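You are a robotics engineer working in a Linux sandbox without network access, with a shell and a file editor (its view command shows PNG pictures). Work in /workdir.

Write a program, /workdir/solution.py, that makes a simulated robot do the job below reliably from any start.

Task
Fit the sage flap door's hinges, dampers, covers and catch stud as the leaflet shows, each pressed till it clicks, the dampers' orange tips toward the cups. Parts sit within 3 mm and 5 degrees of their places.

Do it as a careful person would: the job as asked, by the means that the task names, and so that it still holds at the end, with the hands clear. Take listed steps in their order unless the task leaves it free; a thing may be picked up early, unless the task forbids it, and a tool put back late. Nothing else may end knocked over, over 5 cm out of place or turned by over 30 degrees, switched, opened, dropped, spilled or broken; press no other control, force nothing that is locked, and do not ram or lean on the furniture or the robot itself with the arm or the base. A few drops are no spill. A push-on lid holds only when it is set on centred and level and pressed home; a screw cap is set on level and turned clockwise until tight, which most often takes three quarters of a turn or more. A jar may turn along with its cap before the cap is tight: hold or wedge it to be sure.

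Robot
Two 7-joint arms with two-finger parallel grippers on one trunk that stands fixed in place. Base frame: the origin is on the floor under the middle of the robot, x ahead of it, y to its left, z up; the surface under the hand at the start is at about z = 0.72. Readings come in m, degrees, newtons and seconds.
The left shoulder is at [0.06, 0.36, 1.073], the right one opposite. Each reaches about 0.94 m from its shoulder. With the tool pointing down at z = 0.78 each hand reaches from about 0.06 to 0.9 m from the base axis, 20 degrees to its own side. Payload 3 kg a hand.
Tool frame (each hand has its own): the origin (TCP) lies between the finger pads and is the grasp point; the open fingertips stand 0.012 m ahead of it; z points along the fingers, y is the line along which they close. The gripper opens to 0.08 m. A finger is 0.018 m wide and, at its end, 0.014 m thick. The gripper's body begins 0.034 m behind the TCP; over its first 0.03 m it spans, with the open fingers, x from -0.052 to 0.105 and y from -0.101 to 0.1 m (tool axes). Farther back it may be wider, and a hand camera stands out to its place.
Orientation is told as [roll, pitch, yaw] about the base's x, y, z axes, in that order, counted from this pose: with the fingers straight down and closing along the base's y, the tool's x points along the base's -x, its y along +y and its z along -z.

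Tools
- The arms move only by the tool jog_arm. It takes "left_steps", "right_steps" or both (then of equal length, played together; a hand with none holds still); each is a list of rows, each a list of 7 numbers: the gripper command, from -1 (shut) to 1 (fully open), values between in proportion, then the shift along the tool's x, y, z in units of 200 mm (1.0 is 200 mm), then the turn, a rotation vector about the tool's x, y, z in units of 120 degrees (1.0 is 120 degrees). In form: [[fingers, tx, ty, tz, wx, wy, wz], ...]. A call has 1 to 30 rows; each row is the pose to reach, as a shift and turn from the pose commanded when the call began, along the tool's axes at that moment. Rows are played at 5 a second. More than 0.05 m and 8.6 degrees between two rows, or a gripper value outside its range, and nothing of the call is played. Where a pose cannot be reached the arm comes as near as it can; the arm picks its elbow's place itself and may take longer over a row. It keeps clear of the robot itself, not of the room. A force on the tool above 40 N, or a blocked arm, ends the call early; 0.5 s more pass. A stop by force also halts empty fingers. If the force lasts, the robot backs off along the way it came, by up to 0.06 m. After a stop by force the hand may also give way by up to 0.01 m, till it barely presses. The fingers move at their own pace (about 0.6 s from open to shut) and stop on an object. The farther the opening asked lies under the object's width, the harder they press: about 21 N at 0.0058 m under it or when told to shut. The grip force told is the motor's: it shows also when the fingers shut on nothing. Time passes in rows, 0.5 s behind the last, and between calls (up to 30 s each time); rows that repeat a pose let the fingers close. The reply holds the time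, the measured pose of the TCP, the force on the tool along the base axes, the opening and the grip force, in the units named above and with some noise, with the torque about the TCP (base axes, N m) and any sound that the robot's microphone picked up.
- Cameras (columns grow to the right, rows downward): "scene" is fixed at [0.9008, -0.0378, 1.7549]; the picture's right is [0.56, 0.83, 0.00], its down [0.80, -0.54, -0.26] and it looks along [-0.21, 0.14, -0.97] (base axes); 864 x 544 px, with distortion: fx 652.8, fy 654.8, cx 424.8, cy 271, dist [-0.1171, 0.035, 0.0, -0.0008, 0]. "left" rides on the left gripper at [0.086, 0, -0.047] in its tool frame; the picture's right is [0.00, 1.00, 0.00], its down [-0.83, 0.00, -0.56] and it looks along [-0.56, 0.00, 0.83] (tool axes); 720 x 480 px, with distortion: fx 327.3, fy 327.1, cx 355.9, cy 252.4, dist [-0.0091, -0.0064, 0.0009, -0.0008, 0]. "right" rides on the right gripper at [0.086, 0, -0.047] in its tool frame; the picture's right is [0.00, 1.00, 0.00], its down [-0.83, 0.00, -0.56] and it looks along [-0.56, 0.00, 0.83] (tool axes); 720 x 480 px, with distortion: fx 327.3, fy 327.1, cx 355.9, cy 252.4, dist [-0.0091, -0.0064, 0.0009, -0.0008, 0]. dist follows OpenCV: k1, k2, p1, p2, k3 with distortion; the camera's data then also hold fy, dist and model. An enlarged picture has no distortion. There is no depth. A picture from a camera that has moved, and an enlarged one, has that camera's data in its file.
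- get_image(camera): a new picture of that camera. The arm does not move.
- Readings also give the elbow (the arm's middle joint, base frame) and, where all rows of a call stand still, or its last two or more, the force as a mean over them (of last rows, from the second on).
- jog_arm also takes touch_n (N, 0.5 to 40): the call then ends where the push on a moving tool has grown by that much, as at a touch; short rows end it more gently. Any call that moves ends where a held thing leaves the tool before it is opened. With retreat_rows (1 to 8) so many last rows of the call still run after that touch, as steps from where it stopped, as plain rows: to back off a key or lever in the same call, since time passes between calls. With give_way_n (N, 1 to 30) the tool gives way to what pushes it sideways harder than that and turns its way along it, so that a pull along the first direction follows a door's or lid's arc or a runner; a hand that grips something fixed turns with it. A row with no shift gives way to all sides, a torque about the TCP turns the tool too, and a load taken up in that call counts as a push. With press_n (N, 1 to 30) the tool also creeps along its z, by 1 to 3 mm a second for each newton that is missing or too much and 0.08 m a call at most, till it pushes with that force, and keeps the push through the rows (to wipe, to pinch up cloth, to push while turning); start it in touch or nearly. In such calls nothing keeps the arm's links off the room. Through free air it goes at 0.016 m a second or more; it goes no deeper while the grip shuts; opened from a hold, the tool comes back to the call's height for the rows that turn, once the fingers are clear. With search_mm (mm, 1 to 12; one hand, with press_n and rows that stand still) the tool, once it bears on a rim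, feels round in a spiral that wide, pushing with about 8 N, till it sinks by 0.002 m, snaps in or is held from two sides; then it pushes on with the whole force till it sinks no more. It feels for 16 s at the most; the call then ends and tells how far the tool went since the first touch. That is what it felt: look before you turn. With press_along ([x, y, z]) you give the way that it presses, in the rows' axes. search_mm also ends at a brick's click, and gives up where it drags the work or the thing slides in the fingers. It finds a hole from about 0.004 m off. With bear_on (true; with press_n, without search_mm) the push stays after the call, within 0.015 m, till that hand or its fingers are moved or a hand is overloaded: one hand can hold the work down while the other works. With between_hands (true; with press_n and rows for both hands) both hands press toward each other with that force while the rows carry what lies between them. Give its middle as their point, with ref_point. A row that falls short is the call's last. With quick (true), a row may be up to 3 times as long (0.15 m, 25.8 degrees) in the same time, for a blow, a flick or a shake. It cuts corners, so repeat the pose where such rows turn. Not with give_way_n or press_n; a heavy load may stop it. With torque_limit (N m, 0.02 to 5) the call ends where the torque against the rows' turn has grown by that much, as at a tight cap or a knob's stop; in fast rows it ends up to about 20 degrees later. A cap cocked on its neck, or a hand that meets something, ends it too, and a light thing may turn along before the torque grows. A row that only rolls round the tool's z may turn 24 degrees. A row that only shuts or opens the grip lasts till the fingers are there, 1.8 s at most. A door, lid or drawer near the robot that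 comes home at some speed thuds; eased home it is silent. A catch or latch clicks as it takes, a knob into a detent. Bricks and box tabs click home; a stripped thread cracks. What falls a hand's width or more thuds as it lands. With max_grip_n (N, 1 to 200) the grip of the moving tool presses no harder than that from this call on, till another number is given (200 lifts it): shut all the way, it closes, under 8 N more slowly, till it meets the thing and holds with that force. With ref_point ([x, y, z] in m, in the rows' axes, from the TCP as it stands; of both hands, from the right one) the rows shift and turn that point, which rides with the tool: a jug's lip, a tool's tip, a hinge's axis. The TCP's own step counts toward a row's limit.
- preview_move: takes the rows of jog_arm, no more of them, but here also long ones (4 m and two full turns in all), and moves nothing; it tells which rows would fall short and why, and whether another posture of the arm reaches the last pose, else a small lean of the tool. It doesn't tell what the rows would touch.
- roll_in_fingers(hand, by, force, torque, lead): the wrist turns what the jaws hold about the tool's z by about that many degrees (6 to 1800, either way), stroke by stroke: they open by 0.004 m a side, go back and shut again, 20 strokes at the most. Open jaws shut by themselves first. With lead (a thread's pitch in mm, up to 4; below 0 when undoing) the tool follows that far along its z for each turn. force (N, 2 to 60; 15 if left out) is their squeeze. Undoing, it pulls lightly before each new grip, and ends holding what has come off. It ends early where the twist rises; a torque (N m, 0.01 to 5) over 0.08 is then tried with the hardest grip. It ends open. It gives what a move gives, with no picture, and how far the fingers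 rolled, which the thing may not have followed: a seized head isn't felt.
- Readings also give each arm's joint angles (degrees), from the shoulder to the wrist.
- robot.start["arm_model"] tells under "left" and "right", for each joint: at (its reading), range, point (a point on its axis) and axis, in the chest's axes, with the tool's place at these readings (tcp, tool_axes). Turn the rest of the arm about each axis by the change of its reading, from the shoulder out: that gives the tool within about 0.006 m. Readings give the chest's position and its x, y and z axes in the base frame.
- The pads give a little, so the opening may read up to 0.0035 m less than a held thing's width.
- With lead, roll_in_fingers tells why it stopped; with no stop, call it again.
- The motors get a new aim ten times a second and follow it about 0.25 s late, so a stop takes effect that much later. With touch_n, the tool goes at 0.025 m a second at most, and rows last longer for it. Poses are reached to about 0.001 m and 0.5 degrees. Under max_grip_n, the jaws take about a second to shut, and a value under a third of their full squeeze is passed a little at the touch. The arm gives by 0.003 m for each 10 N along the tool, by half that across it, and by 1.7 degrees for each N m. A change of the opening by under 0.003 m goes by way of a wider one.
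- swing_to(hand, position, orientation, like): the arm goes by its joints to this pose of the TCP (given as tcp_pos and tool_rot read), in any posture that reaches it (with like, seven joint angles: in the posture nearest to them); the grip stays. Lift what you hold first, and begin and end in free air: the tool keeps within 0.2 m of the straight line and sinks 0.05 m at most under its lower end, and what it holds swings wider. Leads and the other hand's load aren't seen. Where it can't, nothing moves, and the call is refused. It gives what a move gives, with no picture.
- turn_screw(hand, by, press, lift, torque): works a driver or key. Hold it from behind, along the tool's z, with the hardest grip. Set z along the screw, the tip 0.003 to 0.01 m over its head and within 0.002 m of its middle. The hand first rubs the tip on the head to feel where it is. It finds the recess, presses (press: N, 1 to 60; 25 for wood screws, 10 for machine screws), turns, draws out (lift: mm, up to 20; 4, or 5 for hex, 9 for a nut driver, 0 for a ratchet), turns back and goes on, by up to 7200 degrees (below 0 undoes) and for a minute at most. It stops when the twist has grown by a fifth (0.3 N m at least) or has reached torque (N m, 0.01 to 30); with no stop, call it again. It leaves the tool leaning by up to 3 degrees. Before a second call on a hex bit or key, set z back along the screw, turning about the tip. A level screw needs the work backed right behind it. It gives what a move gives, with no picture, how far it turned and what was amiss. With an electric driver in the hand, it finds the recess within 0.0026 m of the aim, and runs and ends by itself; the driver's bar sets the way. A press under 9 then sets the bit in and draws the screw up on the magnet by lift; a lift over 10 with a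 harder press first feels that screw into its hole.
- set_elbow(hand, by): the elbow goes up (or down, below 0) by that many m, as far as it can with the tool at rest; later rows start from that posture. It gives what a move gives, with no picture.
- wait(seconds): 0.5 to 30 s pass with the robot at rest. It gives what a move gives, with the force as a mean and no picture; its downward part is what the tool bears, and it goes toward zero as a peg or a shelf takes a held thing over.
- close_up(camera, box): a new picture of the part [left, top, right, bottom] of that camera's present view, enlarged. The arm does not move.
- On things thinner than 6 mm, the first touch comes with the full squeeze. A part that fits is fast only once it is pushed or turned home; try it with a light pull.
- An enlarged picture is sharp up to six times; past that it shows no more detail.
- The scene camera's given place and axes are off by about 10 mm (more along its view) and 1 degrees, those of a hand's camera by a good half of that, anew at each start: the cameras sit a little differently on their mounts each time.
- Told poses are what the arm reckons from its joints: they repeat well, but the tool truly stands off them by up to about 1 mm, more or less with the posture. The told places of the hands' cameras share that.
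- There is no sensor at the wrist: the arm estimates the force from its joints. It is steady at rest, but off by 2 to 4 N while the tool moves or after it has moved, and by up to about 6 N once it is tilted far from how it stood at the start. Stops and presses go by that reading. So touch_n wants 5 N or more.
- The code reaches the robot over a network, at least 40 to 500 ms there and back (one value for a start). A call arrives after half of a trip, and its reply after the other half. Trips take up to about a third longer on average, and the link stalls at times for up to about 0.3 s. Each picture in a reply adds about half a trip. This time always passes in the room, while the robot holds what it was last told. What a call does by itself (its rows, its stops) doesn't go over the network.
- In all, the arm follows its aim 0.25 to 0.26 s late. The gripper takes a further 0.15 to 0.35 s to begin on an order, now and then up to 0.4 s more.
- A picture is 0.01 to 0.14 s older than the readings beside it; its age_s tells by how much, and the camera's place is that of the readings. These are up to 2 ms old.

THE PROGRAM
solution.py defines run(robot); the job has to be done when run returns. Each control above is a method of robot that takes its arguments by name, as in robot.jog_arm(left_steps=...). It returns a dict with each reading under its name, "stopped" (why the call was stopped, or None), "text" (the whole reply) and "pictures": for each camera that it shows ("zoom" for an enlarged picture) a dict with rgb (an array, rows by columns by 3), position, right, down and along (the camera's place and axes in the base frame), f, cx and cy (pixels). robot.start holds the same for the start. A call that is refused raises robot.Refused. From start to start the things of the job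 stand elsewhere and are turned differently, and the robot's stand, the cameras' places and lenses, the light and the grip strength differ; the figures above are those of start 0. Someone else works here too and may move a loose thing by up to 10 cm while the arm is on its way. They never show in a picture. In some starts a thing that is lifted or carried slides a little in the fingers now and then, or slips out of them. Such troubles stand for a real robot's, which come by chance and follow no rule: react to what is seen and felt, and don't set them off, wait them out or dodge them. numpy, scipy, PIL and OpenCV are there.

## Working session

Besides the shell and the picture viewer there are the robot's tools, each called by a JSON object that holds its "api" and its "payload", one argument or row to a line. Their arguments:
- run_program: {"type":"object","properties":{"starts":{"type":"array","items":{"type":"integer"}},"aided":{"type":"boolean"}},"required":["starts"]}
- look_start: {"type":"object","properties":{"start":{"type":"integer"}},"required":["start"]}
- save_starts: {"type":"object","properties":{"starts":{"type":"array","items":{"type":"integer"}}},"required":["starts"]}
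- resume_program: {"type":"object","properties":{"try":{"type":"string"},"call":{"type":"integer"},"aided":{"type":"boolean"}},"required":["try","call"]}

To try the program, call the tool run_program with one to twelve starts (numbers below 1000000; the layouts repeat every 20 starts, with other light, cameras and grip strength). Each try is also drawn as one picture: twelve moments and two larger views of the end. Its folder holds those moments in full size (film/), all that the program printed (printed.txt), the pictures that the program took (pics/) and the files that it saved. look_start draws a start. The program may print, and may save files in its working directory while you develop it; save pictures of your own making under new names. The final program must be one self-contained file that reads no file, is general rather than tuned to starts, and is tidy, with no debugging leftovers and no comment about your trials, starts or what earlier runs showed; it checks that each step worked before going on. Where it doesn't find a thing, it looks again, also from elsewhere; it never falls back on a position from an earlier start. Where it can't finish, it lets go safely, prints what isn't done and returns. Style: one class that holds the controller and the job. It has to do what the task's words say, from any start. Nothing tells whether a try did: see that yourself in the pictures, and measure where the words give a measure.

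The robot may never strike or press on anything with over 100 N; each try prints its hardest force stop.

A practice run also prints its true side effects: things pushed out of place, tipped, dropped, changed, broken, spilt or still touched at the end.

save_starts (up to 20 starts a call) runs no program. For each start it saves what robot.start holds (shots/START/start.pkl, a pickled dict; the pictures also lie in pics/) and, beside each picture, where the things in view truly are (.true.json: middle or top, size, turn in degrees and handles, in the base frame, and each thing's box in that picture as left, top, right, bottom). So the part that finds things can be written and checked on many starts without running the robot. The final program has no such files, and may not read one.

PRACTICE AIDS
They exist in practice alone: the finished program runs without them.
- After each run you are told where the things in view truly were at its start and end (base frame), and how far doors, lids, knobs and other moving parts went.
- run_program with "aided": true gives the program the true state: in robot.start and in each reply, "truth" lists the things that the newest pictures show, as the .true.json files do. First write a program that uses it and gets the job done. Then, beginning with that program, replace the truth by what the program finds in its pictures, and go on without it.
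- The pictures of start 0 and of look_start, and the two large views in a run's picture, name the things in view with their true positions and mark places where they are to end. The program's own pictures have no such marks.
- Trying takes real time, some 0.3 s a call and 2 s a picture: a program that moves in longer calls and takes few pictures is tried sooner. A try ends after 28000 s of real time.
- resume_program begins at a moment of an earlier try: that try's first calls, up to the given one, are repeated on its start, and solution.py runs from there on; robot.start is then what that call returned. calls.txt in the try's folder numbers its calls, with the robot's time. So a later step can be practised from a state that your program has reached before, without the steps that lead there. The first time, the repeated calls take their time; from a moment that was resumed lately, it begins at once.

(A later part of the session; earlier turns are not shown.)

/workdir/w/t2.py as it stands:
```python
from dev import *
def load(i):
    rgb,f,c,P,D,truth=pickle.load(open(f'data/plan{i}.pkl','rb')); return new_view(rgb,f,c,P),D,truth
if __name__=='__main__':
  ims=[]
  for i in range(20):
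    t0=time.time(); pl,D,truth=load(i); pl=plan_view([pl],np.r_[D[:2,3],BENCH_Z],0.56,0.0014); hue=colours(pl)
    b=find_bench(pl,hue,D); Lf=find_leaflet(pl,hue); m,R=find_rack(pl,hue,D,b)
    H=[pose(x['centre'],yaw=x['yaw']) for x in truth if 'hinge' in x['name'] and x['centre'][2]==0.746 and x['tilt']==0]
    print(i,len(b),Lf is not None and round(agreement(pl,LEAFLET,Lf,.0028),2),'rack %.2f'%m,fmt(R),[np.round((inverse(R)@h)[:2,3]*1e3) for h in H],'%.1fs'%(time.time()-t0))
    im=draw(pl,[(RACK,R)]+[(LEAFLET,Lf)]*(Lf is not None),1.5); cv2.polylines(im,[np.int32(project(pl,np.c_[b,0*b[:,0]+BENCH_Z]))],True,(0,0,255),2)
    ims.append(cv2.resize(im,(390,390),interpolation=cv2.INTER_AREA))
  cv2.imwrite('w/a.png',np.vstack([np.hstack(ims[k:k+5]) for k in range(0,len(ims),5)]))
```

```bash
cd /workdir; cat src/d_arm.py src/e_plan.py; cat w/t6.py w/dev.py w/t4.py
```

```text
# ---------------------------------------------------------------- the arms and their grasps

SHOULDERS = {"left": np.array([0.06, 0.36, 1.073]), "right": np.array([0.06, -0.36, 1.073])}
SIDE = {"left": 1, "right": -1}
DOWN = np.diag([-1.0, 1.0, -1.0, 1.0])
HAND_CAMERA = np.array([[0, -0.8269, -0.5623, 0.086], [1, 0, 0, 0],
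                        [0, -0.5623, 0.8269, -0.047], [0, 0, 0, 1]])


def tool_pose(position, yaw, lean=0.0):
    """Fingers down; a lean above 0 lifts the camera's side."""
    return pose(position, 0, lean, yaw) @ DOWN


def wrist_turn(hand, degrees):
    """The tool's turn against the arm's direction, counted the way that the wrist can make it."""
    return SIDE[hand] * ((SIDE[hand] * degrees + 225) % 360 - 225)


def strain(hand, tools):
    """The cost of reaching tool poses: near 0 where it is easy, infinite where it can't be done."""
    arm = tools[..., :3, 3] - 0.207 * tools[..., :3, 2] - SHOULDERS[hand]
    x, y, z = np.moveaxis(np.einsum("...ij,...i->...j", tools[..., :3, :3], arm), -1, 0)
    stretch = np.hypot(np.hypot(x, y) - 0.088, z)
    turn = np.abs(SIDE[hand] * wrist_turn(hand, np.degrees(np.arctan2(-y, -x))) + 45)
    across = np.linalg.norm(tools[..., :2, 3] - SHOULDERS[hand][:2] * [1, -1], axis=-1)
    cost = np.maximum(stretch - 0.66, 0) / 0.04 + np.maximum(turn - 130, 0) / 40 + stretch / 2
    return np.where((stretch < 0.703) & (stretch > 0.24) & (turn < 152) & (across > 0.27), cost, np.inf)


def straight(start, end, step):
    """Poses along the straight way, a step (m) apart at the most."""
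    distance, angle = gap(start, end)
    count = int(max(distance / step, angle / 7)) + 1
    return [between(start, end, (k + 1) / count) for k in range(count)]


def swing(hand, start, end):
    """Poses along a way round the shoulder on which the wrist stays within its range."""
    def polar(tool):
        x, y, z = tool[:3, 3] - SHOULDERS[hand]
        bearing = np.degrees(np.arctan2(y, x))
        local = pose(yaw=-bearing) @ tool @ DOWN
        lean = unit(np.cross(UP, local[:3, 2])) * np.radians(tilt_of(local))
        turn = wrist_turn(hand, yaw_of(twist(np.r_[0, 0, 0, -lean]) @ local))
        return np.r_[bearing, np.hypot(x, y), z, turn, lean]

    def tool_at(bearing, radius, z, turn, *lean):
        return (pose(SHOULDERS[hand], yaw=bearing) @ twist([radius, 0, z, *lean])
                @ pose(yaw=turn) @ DOWN)

    ends = polar(start), polar(end)
    ends[1][0] = ends[0][0] + (ends[1][0] - ends[0][0] + 180) % 360 - 180
    fine = [tool_at(*values) for values in np.linspace(*ends, 9)]
    rows = 8 * max(max(np.divide(gap(a, b), (0.04, 7))) for a, b in zip(fine, fine[1:]))
    return [tool_at(*values) for values in np.linspace(*ends, int(rows) + 2)[1:]]


def finger_shape(opening):
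    """Both fingers, in the tool's frame."""
    shape, inner = new_shape(), opening / MM / 2
    for side in (-1, 1):
        add_box(shape, (-9.5, 9.5), (side * (inner - 0.6), side * (inner + 15)), (-10, 12.5), edges=False)
        add_box(shape, (-11, 11), (side * inner, side * (inner + 27)), (-34, -8), edges=False)
    return shape


@functools.cache
def hand_points(opening):
    """Points on the underside of the fingers and the gripper's body, in the tool's frame."""
    def lattice(x, y, z, spacing):
        return list(itertools.product(*(np.linspace(a, b, int(np.ceil((b - a) / spacing)) + 1)
                                        for a, b in (x, y, z))))

    finger = (lattice((-9, 9), (0, 14), (12, 12), 3.5) + lattice((-9, 9), (0, 15), (0, 0), 4)
              + lattice((-10, 10), (0, 20), (-10, -10), 4) + lattice((-11, 11), (0, 27), (-22, -22), 5))
    finger = np.array(finger) * MM + [0, opening / 2, 0]
    body = lattice((-52, 105), (-101, 101), (-34, -34), 7) + lattice((-52, 105), (-101, 101), (-64, -64), 40)
    return np.vstack([finger, finger * [1, -1, 1], np.array(body) * MM])


def grasps_of(spots, spins, width, fits=True):
    """Grasps from above in a part's frame; spots hold y and z (mm) of the TCP and a cost. Only
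    those with fits leave the part free to be pressed in."""
    return [SimpleNamespace(
        tool=tool_pose(np.array([0, y, z + abs(lean) / 8.5]) * MM, spin, lean), width=width * MM,
        opening=(width + slack) * MM, fits=fits, cost=cost + abs(lean) / 40 + 0.7 * (slack < 12))
        for (y, z, cost), spin, lean, slack
        in itertools.product(spots, spins, (0, 10, -10, 20, -20), (12, 6))]


GRASPS = {
    "hinge": (grasps_of([(16, 21, 0), (16, 25, 0.6)], (90, -90), 17.8)
              + grasps_of([(28, 23, 0.8), (50, 24, 1.2)], (90, -90), 17.8, fits=False)),
    "damper": (grasps_of([(0, 10, 0), (0, 15, 0.6)], (90, -90), 24.3)
               + grasps_of([(-6, 13, 1.5)], (0, 180), 39.1, fits=False)),
    "cover": (grasps_of([(0, 5, 0), (0, 8.5, 0.6)], (90, -90), 24.3)
              + grasps_of([(0, 8.5, 1.5)], (0, 180), 33, fits=False)),
    "stud": grasps_of([(0, 13, 0)], range(0, 360, 15), 18)}

# To slide the door, one hand pinches the wall behind a cup hole and the other forks a corner.
PINCHES = [SimpleNamespace(tool=tool_pose((cup + [0, 18.25, 4]) * MM, spin, lean), opening=0.014,
                           closed=0.0, cost=lean / 20)
           for cup in CUPS for spin in (0, 180) for lean in (0, 10)]
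FORKS = [SimpleNamespace(tool=tool_pose(np.array([x * 173.6, y * 83.6, -1]) * MM, x * y * 45 + spin),
                         opening=0.048, closed=0.038, cost=0.0)
         for x in (-1, 1) for y in (-1, 1) for spin in (0, 180)]


# ---------------------------------------------------------------- planning
# A world holds the poses of door, rack and leaflet, the rims of the bench and of the clutter on
# it, the loose parts and the sites that are done.

CELL, MAP_CORNER, MAP_SIZE = 1.5 * MM, np.array([0.0, -0.9]), (900, 1200)


def fixtures(world):
    return [(shape, at) for shape, at in ((RACK, world.rack), (LEAFLET, world.leaflet))
            if at is not None]


def door_with(door, sites):
    return [(DOOR, door)] + [(SHAPES[site.kind], door @ site.seat) for site in sites]


def loose_things(parts, but=None):
    return [(SHAPES[part.kind], part.at) for part in parts if part is not but]


def open_sites(world, kind=None):
    return [site for site in SITES if kind in (None, site.kind)
            and not any(site is done for done in world.done)]


def on_door(world, part):
    x, y, z = apply(inverse(world.door), corners(SHAPES[part.kind], part.at).mean(0))
    return abs(x) < 0.18 and abs(y) < 0.09 and z > 0


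def relief_of(world, things):
    """Maps of the height of the fixtures and these things, with wide and narrow margins."""
    heights = np.full(MAP_SIZE, BENCH_Z, np.float32)
    for rim in world.clutter:
        cv2.fillConvexPoly(heights, np.int32((rim - MAP_CORNER) / CELL)[:, ::-1].copy(), BENCH_Z + 0.09)
    for shape, at in fixtures(world) + things:
        for piece, (normals, offsets) in zip(shape.corners, shape.solids):
            points, normals = apply(at, piece), normals @ at[:3, :3].T
            cells = np.clip(np.int32(np.rint((points[:, :2] - MAP_CORNER) / CELL)), 0,
                            np.subtract(MAP_SIZE, 1))
            low, high = cells.min(0), cells.max(0) + 1
            mask = cv2.fillConvexPoly(np.zeros(high - low, np.uint8),
                                      cv2.convexHull((cells - low)[:, ::-1].copy()), 1)
            rows, columns = np.nonzero(mask) + low[:, None]
            places = np.c_[rows, columns] * CELL + MAP_CORNER
            top = np.full(len(places), points[:, 2].max())
            for normal, offset in zip(normals, offsets + normals @ at[:3, 3]):
                if normal[2] > 0.5:
                    top = np.minimum(top, (offset - places @ normal[:2]) / normal[2])
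            heights[rows, columns] = np.maximum(heights[rows, columns], top)
    return [cv2.dilate(heights, cv2.getStructuringElement(cv2.MORPH_ELLIPSE, (size, size)))
            for size in (9, 3)]


def present_relief(world, but=None):
    return relief_of(world, door_with(world.door, world.done) + loose_things(world.loose, but))


def headroom(heights, points):
    """How far the points could sink before one of them touches."""
    cells = np.clip(np.int32((points[:, :2] - MAP_CORNER) / CELL + 0.5), 0, np.subtract(MAP_SIZE, 1))
    return (points[:, 2] - heights[cells[:, 0], cells[:, 1]]).min()


def pose_cost(relief, hand, tool, opening):
    """The cost of coming down to a tool pose; infinite if out of reach or if something is hit."""
    cost = float(strain(hand, tool))
    if cost < np.inf:
        points = apply(tool, hand_points(opening))
        for crowding, heights in zip((0, 1.2), relief):
            if headroom(heights, points) > MM:
                return cost + crowding + max(0, tilt_of(tool @ DOWN) - 20) / 10
    return np.inf


def picks(relief, kind, at, only_fitting=False):
    """The ways to take a part: cost, hand and grasp."""
    ways = [(grasp.cost + pose_cost(relief, hand, at @ grasp.tool, grasp.opening), hand, grasp)
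            for hand in SHOULDERS for grasp in GRASPS[kind]
            if (grasp.fits or not only_fitting) and (at @ grasp.tool)[2, 2] < -0.8]
    return sorted((way for way in ways if way[0] < np.inf), key=lambda way: way[0])


def best_move(relief, ways, at, targets):
    """The cheapest of the ways of taking a part that also bring it to one of the targets."""
    best = SimpleNamespace(cost=np.inf)
    for cost, hand, grasp in ways:
        for target in targets if cost < best.cost else ():
            total = (cost + pose_cost(relief, hand, target @ grasp.tool, grasp.opening)
                     + gap(at, target)[1] / 500)
            if total < best.cost:
                best = SimpleNamespace(cost=total, hand=hand, grasp=grasp, target=target)
    return best


def fitting_move(relief, kind, at, seat):
    return best_move(relief, picks(relief, kind, at, only_fitting=True), at,
                     [seat @ pose(yaw=turn) for turn in SAME[kind]])


def spare_move(world, part, ways, door, sites, keep_clear=()):
    """The cheapest move of a part to a free spot on the door, from which it can be fitted at
    these sites once the door lies at the given pose. keep_clear holds points in the door's frame."""
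    shape, others = SHAPES[part.kind], loose_things(world.loose, part)
    relief = present_relief(world, part)
    later = relief_of(world, door_with(door, world.done))
    taken = [apply(inverse(world.door), corners(*thing))[:, :2] for thing in others]
    taken += [corners(SHAPES[site.kind], site.seat)[:, :2] for site in SITES]
    taken = np.vstack(taken)
    lying = resting(shape, *RESTS[part.kind][0], 0)
    options = []
    for x, y, yaw in itertools.product(range(-150, 151, 15), range(-60, 61, 15), range(0, 360, 45)):
        spot = pose((x * MM, y * MM, 0), yaw=yaw) @ lying
        points = corners(shape, spot)
        room = np.linalg.norm(points[::3, None, :2] - taken[::3], axis=2).min()
        low = [p for p in keep_clear if p[2] < points[:, 2].max() + 4 * MM]
        if ((np.abs(points[:, :2]) < (0.172, 0.082)).all() and room > 0.024 and not
                (low and np.linalg.norm(points[::3, None, :2] - np.array(low)[:, :2], axis=2).min() < 0.015)):
            options.append((gap(world.door @ spot, part.at)[0] * 4 + max(0, 0.04 - room) * 40
                            + min(yaw, 360 - yaw) / 400, spot))
    best, tried = SimpleNamespace(cost=np.inf), 0
    for cost, spot in sorted(options, key=lambda option: option[0]):
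        move = best_move(relief, ways, part.at, [world.door @ spot])
        move.cost += cost
        if move.cost < best.cost:
            then = [fitting_move(later, part.kind, door @ spot, door @ site.seat).cost for site in sites]
            move.cost += min(then) / 2 + np.minimum(then, 10).mean() / 2
            best = min(best, move, key=lambda entry: entry.cost)
            tried += 1
        if tried > 40 and best.cost < np.inf:
            break
    return best


def site_strain(doors, sites):
    """The cost of reaching the hardest of the sites, for each pose of the door."""
    worst = np.zeros(doors.shape[:-2])
    for site in sites:
        grasps = [grasp for grasp in GRASPS[site.kind] if grasp.fits and grasp.cost <= 0.5]
        costs = [grasp.cost + strain(hand, doors @ (site.seat @ grasp.tool))
                 for hand in SHOULDERS for grasp in grasps[::1 + len(grasps) // 30]]
        worst = np.maximum(worst, np.min(costs, axis=0))
    return worst


def door_room(doors, points):
    """How far the nearest of the points lies outside the door's rim, for each pose of the door."""
    local = np.einsum("...ij,...ki->...kj", doors[..., :2, :2], points - doors[..., None, :2, 3])
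    return (np.abs(local) - (0.18, 0.09)).max(-1).min(-1)


def rim_points(rim):
    rim = cv2.convexHull(np.float32(rim[:, :2]))[:, 0]
    return np.vstack([np.linspace(a, b, int(np.linalg.norm(b - a) / 0.01) + 2)
                      for a, b in zip(rim, np.roll(rim, -1, 0))])


def door_way(start, goal):
    return np.array([start] + straight(start, goal, 0.01))


def door_holds(relief, way):
    """The cheapest pair of holds, one for each hand, that can slide the door along the way."""
    def cost(hand, hold):
        return hold.cost + max(pose_cost(relief, hand, door @ hold.tool, hold.opening)
                               for door in way[[0, len(way) // 2, -1]])

    best = np.inf, None
    for hands in itertools.permutations(SHOULDERS):
        pinches, forks = ([(cost(hand, hold), hold) for hold in holds]
                          for hand, holds in zip(hands, (PINCHES, FORKS)))
        for (first, pinch), (second, fork) in itertools.product(pinches, forks):
            apart = (way[0] @ pinch.tool - way[0] @ fork.tool)[:3, 3]
            if first + second < best[0] and np.linalg.norm(apart) > 0.28 and apart[1] * SIDE[hands[0]] > 0:
                best = first + second, dict(zip(hands, (pinch, fork)))
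    return best


def door_move(world):
    """The cheapest slide of the door that brings all open sites within reach, or None."""
    steps = np.arange(-0.16, 0.161, 0.008)
    doors = np.repeat([turned(world.door, turn) for turn in range(-28, 29, 4)], len(steps) ** 2, 0)
    doors[:, :2, 3] += np.tile(list(itertools.product(steps, steps)), (len(doors) // len(steps) ** 2, 1))
    fixed = np.vstack([rim_points(rim) for rim in
                       [corners(*thing) for thing in fixtures(world)] + world.clutter])
    margin = min(0.008, door_room(world.door, fixed) - MM)
    doors = doors[door_room(doors, fixed) > 0.008]
    costs = site_strain(doors, open_sites(world))
    doors, costs = doors[costs < 1.7], costs[costs < 1.7]
    rim = corners(DOOR, np.eye(4))[4:8]
    costs += 10 * np.linalg.norm(np.einsum("nij,kj->nki", (doors - world.door)[:, :3], np.c_[rim, [1] * 4]),
                                 axis=2).mean(1)
    for part in world.loose:
        if not on_door(world, part):
            close = door_room(doors, corners(SHAPES[part.kind], part.at)[:, :2]) < 0.025
            costs += close * (0.4 if part.kind in ("damper", "cover") else 0.8)
    relief = relief_of(world, door_with(world.door, world.done)[1:])
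    for index in np.argsort(costs)[:600]:
        goal = doors[index]
        borne = [cv2.pointPolygonTest(world.bench, tuple(point[:2]), True)
                 for point in apply(goal, [(0, 0, 0), STUD_HOLE * MM, *np.multiply(CUPS, MM)])]
        way = door_way(world.door, goal)
        if borne[0] > 0.07 and min(borne) > 0.025 and door_room(way, fixed).min() > margin:
            cost, holds = door_holds(relief, way)
            if holds:
                return SimpleNamespace(goal=goal, way=way, holds=holds)
    return None


def in_the_way(world, part, slide):
    """Whether a loose part hinders the door's slide, or would be hard to take when its turn comes."""
    door, at = (slide.goal if slide else world.door), part.at
    if slide:
        alone = relief_of(world, loose_things([part]))[0]
        riding = on_door(world, part)
        if any(headroom(alone, apply(pose_ @ hold.tool, hand_points(hold.opening))) < MM
               for hold in slide.holds.values() for pose_ in slide.way[:1 if riding else None]):
            return True
        if riding:
            at = door @ inverse(world.door) @ at
        else:
            room = door_room(slide.way, rim_points(corners(SHAPES[part.kind], at)))
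            if room.min() < min(0.008, room[0] - MM):
                return True
    last = max(index for index, site in enumerate(SITES) if site.kind == part.kind)
    later = relief_of(world, door_with(door, SITES[:last + 1]))
    if not (slide and riding) and not picks(present_relief(world, part), part.kind, part.at):
        return False
    return not picks(later, part.kind, at)
from t2 import *
import copy
def world(i):
    w,found=pickle.load(open(f'data/found{i}.pkl','rb')); pl,D,truth=load(i); w.done=[]; w.loose=[]
    for x in truth[1:8]:
        k=[k for k in SHAPES if k in x['name']][0]; c=corners(SHAPES[k],np.eye(4)); c=(c.min(0)+c.max(0))/2
        at=pose(roll=(-x['tilt'] if k=='hinge' or x['tilt']>90 else 0),yaw=x['yaw']); at[:3,3]=np.array(x['centre'])-at[:3,:3]@c
        if k=='stud': at=pose(at[:3,3]*[1,1,0]+[0,0,.730])
        w.loose.append(SimpleNamespace(kind=k,at=at))
    return w,pl
def lean(g): return round(tilt_of(g.tool@DOWN))
ims=[]
for i in [int(a) for a in sys.argv[1:]] or range(20):
    t0=time.time(); w,pl=world(i); o=[]; slide=None; D0=w.door; P0=[(SHAPES[p.kind],p.at) for p in w.loose]
    s=float(site_strain(w.door,SITES)); o.append('%.1f'%s)
    if s==np.inf:
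        slide=door_move(w)
        if slide is None: print(i,'NO SLIDE'); continue
        d=inverse(w.door)@slide.goal; o.append('slide(%d,%d,%d)'%(d[0,3]*1e3,d[1,3]*1e3,yaw_of(d))+str({h[0]:tuple(int(v) for v in g.tool[:2,3]*1e3) for h,g in slide.holds.items()}).replace(' ',''))
    goal=slide.goal if slide else w.door
    keep=np.vstack([apply(h.tool,hand_points(h.opening)) for h in slide.holds.values()]) if slide else ()
    def aside(p,sites):
        m=spare_move(w,p,picks(present_relief(w,p),p.kind,p.at),goal,sites,keep)
        if m.cost==np.inf: o.append('FAIL-aside-'+p.kind); return False
        o.append('aside-%s%s%s'%(p.kind[0],m.hand[0].upper(),'' if m.grasp.fits else '*')); p.at=m.target; return True
    for p in w.loose:
        if in_the_way(w,p,slide): aside(p,open_sites(w,p.kind))
    if slide:
        for p in w.loose:
            if on_door(w,p): p.at=goal@inverse(w.door)@p.at
        im=draw(pl,[(DOOR,goal)]+[(SHAPES[p.kind],p.at) for p in w.loose],1.5)
        for h in slide.holds.values():
            for q in project(pl,apply(goal@h.tool,hand_points(h.opening))): cv2.circle(im,tuple(q.astype(int)),1,(0,0,255),-1)
        ims.append(cv2.resize(im[350:1350,250:1250],(480,480),interpolation=cv2.INTER_AREA)); w.door=goal; keep=()
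    for site in SITES:
        for k in range(3):
            c=[(fitting_move(present_relief(w,p),p.kind,p.at,w.door@s.seat),p,s) for p in w.loose if p.kind==site.kind for s in open_sites(w,site.kind)]
            m,p,s=min(c,key=lambda e:e[0].cost)
            if m.cost<np.inf or not aside(p,[s]): break
        w.loose=[q for q in w.loose if q is not p]; w.done.append(s)
        o.append('%s%s%s%d:%.1f'%(s.name[0],s.name[-1],m.hand[0].upper(),lean(m.grasp),m.cost) if m.cost<np.inf else 'FAIL-'+s.name)
    print(i,*o,'%.0fs'%(time.time()-t0),flush=True)
if ims:
    ims+=[0*ims[0]]*(-len(ims)%4); cv2.imwrite('w/a.png',np.vstack([np.hstack(ims[k:k+4]) for k in range(0,len(ims),4)]))
import sys,pickle,glob,json,time
sys.path.insert(0,'/workdir/w')
import numpy as np,cv2
for _f in sorted(glob.glob('/workdir/src/[a-e]_*.py')): exec(compile(open(_f).read(),_f,'exec'))
from mont import mont
np.set_printoptions(precision=2,suppress=True,linewidth=170)
def V(p,corr=np.eye(4),cover=()): return new_view(p['rgb'],p['f'],(p['cx'],p['cy']),camera_of(p)@corr,cover)
def draw(v,items,k=1,gamma=0.7):
    im=np.ascontiguousarray(v.rgb[:,:,::-1])
    im=(255*(im/255.)**gamma).astype(np.uint8)
    for sh,T in items:
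        _,px,n=edges(v,sh,T)
        for p in px: cv2.circle(im,(int(p[0]*16),int(p[1]*16)),int(16*k),(0,255,0),-1,cv2.LINE_AA,4)
    return im
def fmt(X): return str(np.round(X[:3,3]*1e3,1))+str(np.round(Rotation.from_matrix(X[:3,:3]).as_euler('xyz',degrees=True),1))
from t2 import *
from multiprocessing import Pool
cv2.setNumThreads(1)
import os
NR=dict(hinge=9,damper=9,cover=9,stud=9) if os.environ.get('ALL') else dict(hinge=2,damper=1,cover=1,stud=3)
def mid(kind,at): c=corners(SHAPES[kind],np.eye(4)); return apply(at,(c.min(0)+c.max(0))/2)
def one(i):
    t0=time.time(); pl,D,truth=load(i); p2=plan_view([pl],np.r_[D[:2,3],BENCH_Z],0.56,0.0014); hue=colours(p2)
    w=SimpleNamespace(door=D,bench=find_bench(p2,hue,D),leaflet=find_leaflet(p2,hue)); w.rack=find_rack(p2,hue,D,w.bench)
    hue=colours(pl); free=hull_mask(pl,w.bench,BENCH_Z)&~silhouette(pl,[(LEAFLET,w.leaflet)],.003)
    found=[]
    for k in SHAPES:
        f=sorted(find_kind(pl,hue,free,[(DOOR,D),(RACK,w.rack)],k,RESTS[k][:NR[k]]),key=lambda f:-f[0]); found+=[(m,k,at) for m,at in f]
        if k=='hinge':
            free&=~silhouette(pl,[(SHAPES[k],at) for m,at in f if m>.38],.003)
            w.clutter=find_clutter(pl,hue,free&~silhouette(pl,[(DOOR,D)],.004))
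            for r in w.clutter: free&=~hull_mask(pl,r,BENCH_Z)
    found.sort(key=lambda f:-f[0])
    pickle.dump((w,found),open(f'data/found{i}.pkl','wb'))
    return report(i,found,truth,t0)
def report(i,found,truth,t0):
    o=[]; rest=list(found)
    for x in truth[1:8]:
        kind=[k for k in SHAPES if k in x['name']][0]
        here=[f for f in found if np.linalg.norm(mid(f[1],f[2])[:2]-x['centre'][:2])<(0.05 if kind=='hinge' else 0.02)]
        rest=[f for f in rest if not any(f is h for h in here)]
        def right(f): return f[1]==kind and np.linalg.norm(mid(f[1],f[2])[:2]-x['centre'][:2])<0.008 and abs(tilt_of(f[2])-x['tilt'])<12 and (kind=='stud' or abs((yaw_of(f[2])-x['yaw']+(90 if kind=='cover' else 180))%(180 if kind=='cover' else 360)-(90 if kind=='cover' else 180))<6)
        g=max([f[0] for f in here if right(f)],default=0); b=max([f for f in here if not right(f)],default=(0,'-',np.eye(4)),key=lambda f:f[0])
        o.append('%s%2d/%2d%s%s'%(kind[0],g*100,b[0]*100,b[1][0],'!' if g<b[0] or g<.35 else ' '))
    return '%2d '%i+' '.join(o)+' else '+' '.join('%s%2d'%(k[0],100*max([f[0] for f in rest if f[1]==k],default=0)) for k in SHAPES)+' %.0fs'%(time.time()-t0)
if __name__=='__main__':
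    for r in Pool(2).imap(one,[int(a) for a in sys.argv[1:]] or range(20)): print(r,flush=True)
```

```bash
cd /workdir; export OMP_NUM_THREADS=1 OPENBLAS_NUM_THREADS=1; cat w/t2.py; pgrep -af python | head; timeout -s INT 60 python3 -c "
import cProfile,sys,runpy,pstats
sys.argv=['t6','0']; sys.path.insert(0,'w')
p=cProfile.Profile(); p.enable()
try: runpy.run_path('w/t6.py',run_name='__main__')
except KeyboardInterrupt:
    import traceback; traceback.print_exc()
p.disable(); pstats.Stats(p).sort_stats('cumtime').print_stats(22)
" 2>&1 | cut -c1-170 | tail -70
```

```text
from dev import *
def load(i):
    rgb,f,c,P,D,truth=pickle.load(open(f'data/plan{i}.pkl','rb')); return new_view(rgb,f,c,P),D,truth
if __name__=='__main__':
  ims=[]
  for i in range(20):
    t0=time.time(); pl,D,truth=load(i); pl=plan_view([pl],np.r_[D[:2,3],BENCH_Z],0.56,0.0014); hue=colours(pl)
    b=find_bench(pl,hue,D); Lf=find_leaflet(pl,hue); m,R=find_rack(pl,hue,D,b)
    H=[pose(x['centre'],yaw=x['yaw']) for x in truth if 'hinge' in x['name'] and x['centre'][2]==0.746 and x['tilt']==0]
    print(i,len(b),Lf is not None and round(agreement(pl,LEAFLET,Lf,.0028),2),'rack %.2f'%m,fmt(R),[np.round((inverse(R)@h)[:2,3]*1e3) for h in H],'%.1fs'%(time.time()-t0))
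    im=draw(pl,[(RACK,R)]+[(LEAFLET,Lf)]*(Lf is not None),1.5); cv2.polylines(im,[np.int32(project(pl,np.c_[b,0*b[:,0]+BENCH_Z]))],True,(0,0,255),2)
    ims.append(cv2.resize(im,(390,390),interpolation=cv2.INTER_AREA))
  cv2.imwrite('w/a.png',np.vstack([np.hstack(ims[k:k+5]) for k in range(0,len(ims),5)]))
Traceback (most recent call last):
  File "<string>", line 5, in <module>
    try: runpy.run_path('w/t6.py',run_name='__main__')
         ~~~~~~~~~~~~~~^^^^^^^^^^^^^^^^^^^^^^^^^^^^^^^
  File "w/t6.py", line 39, in <module>
    if m.cost<np.inf or not aside(p,[s]): break
                            ~~~~~^^^^^^^
  File "w/t6.py", line 23, in aside
    m=spare_move(w,p,picks(present_relief(w,p),p.kind,p.at),goal,sites,keep)
  File "/workdir/src/e_plan.py", line 128, in spare_move
    then = [fitting_move(later, part.kind, door @ spot, door @ site.seat).cost for site in sites]
            ~~~~~~~~~~~~^^^^^^^^^^^^^^^^^^^^^^^^^^^^^^^^^^^^^^^^^^^^^^^^^
  File "/workdir/src/e_plan.py", line 99, in fitting_move
    return best_move(relief, picks(relief, kind, at, only_fitting=True), at,
  File "/workdir/src/e_plan.py", line 91, in best_move
    total = (cost + pose_cost(relief, hand, target @ grasp.tool, grasp.opening)
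                    ~~~~~~~~~^^^^^^^^^^^^^^^^^^^^^^^^^^^^^^^^^^^^^^^^^^^^^^^^^^
  File "/workdir/src/e_plan.py", line 69, in pose_cost
    cost = float(strain(hand, tool))
                 ~~~~~~^^^^^^^^^^^^
  File "/workdir/src/d_arm.py", line 27, in strain
    turn = np.abs(SIDE[hand] * wrist_turn(hand, np.degrees(np.arctan2(-y, -x))) + 45)
                                                           ~~~~~~~~~~^^^^^^^^
KeyboardInterrupt
         28629783 function calls (28614791 primitive calls) in 59.928 seconds

   Ordered by: cumulative time
   List reduced from 2358 to 22 due to restriction <22>

   ncalls  tottime  percall  cumtime  percall filename:lineno(function)
        1    0.000    0.000   59.926   59.926 <frozen runpy>:269(run_path)
    388/2    0.012    0.000   59.923   29.961 {built-in method builtins.exec}
        1    0.000    0.000   59.921   59.921 <frozen runpy>:91(_run_module_code)
        1    0.000    0.000   59.921   59.921 <frozen runpy>:65(_run_code)
        1    0.012    0.012   59.921   59.921 w/t6.py:1(<module>)
        1    0.000    0.000   53.146   53.146 w/t6.py:22(aside)
        1    0.306    0.306   53.043   53.043 /workdir/src/e_plan.py:103(spare_move)
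       80    0.005    0.000   52.834    0.660 /workdir/src/e_plan.py:98(fitting_move)
      144    0.891    0.006   49.528    0.344 /workdir/src/e_plan.py:86(best_move)
   321758    1.117    0.000   44.193    0.000 /workdir/src/e_plan.py:67(pose_cost)
   517425   14.470    0.000   23.773    0.000 /workdir/src/e_plan.py:61(headroom)
   322094    7.464    0.000   15.150    0.000 /workdir/src/d_arm.py:22(strain)
   287294    1.924    0.000    8.764    0.000 /workdir/src/a_geom.py:75(gap)
   518722    0.266    0.000    6.781    0.000 {method 'clip' of 'numpy.ndarray' objects}
       95    0.143    0.002    4.410    0.046 /workdir/src/e_plan.py:78(picks)
   276024    4.092    0.000    4.166    0.000 /workdir/src/a_geom.py:46(apply)
        1    0.007    0.007    2.615    2.615 /workdir/src/e_plan.py:181(door_move)
```

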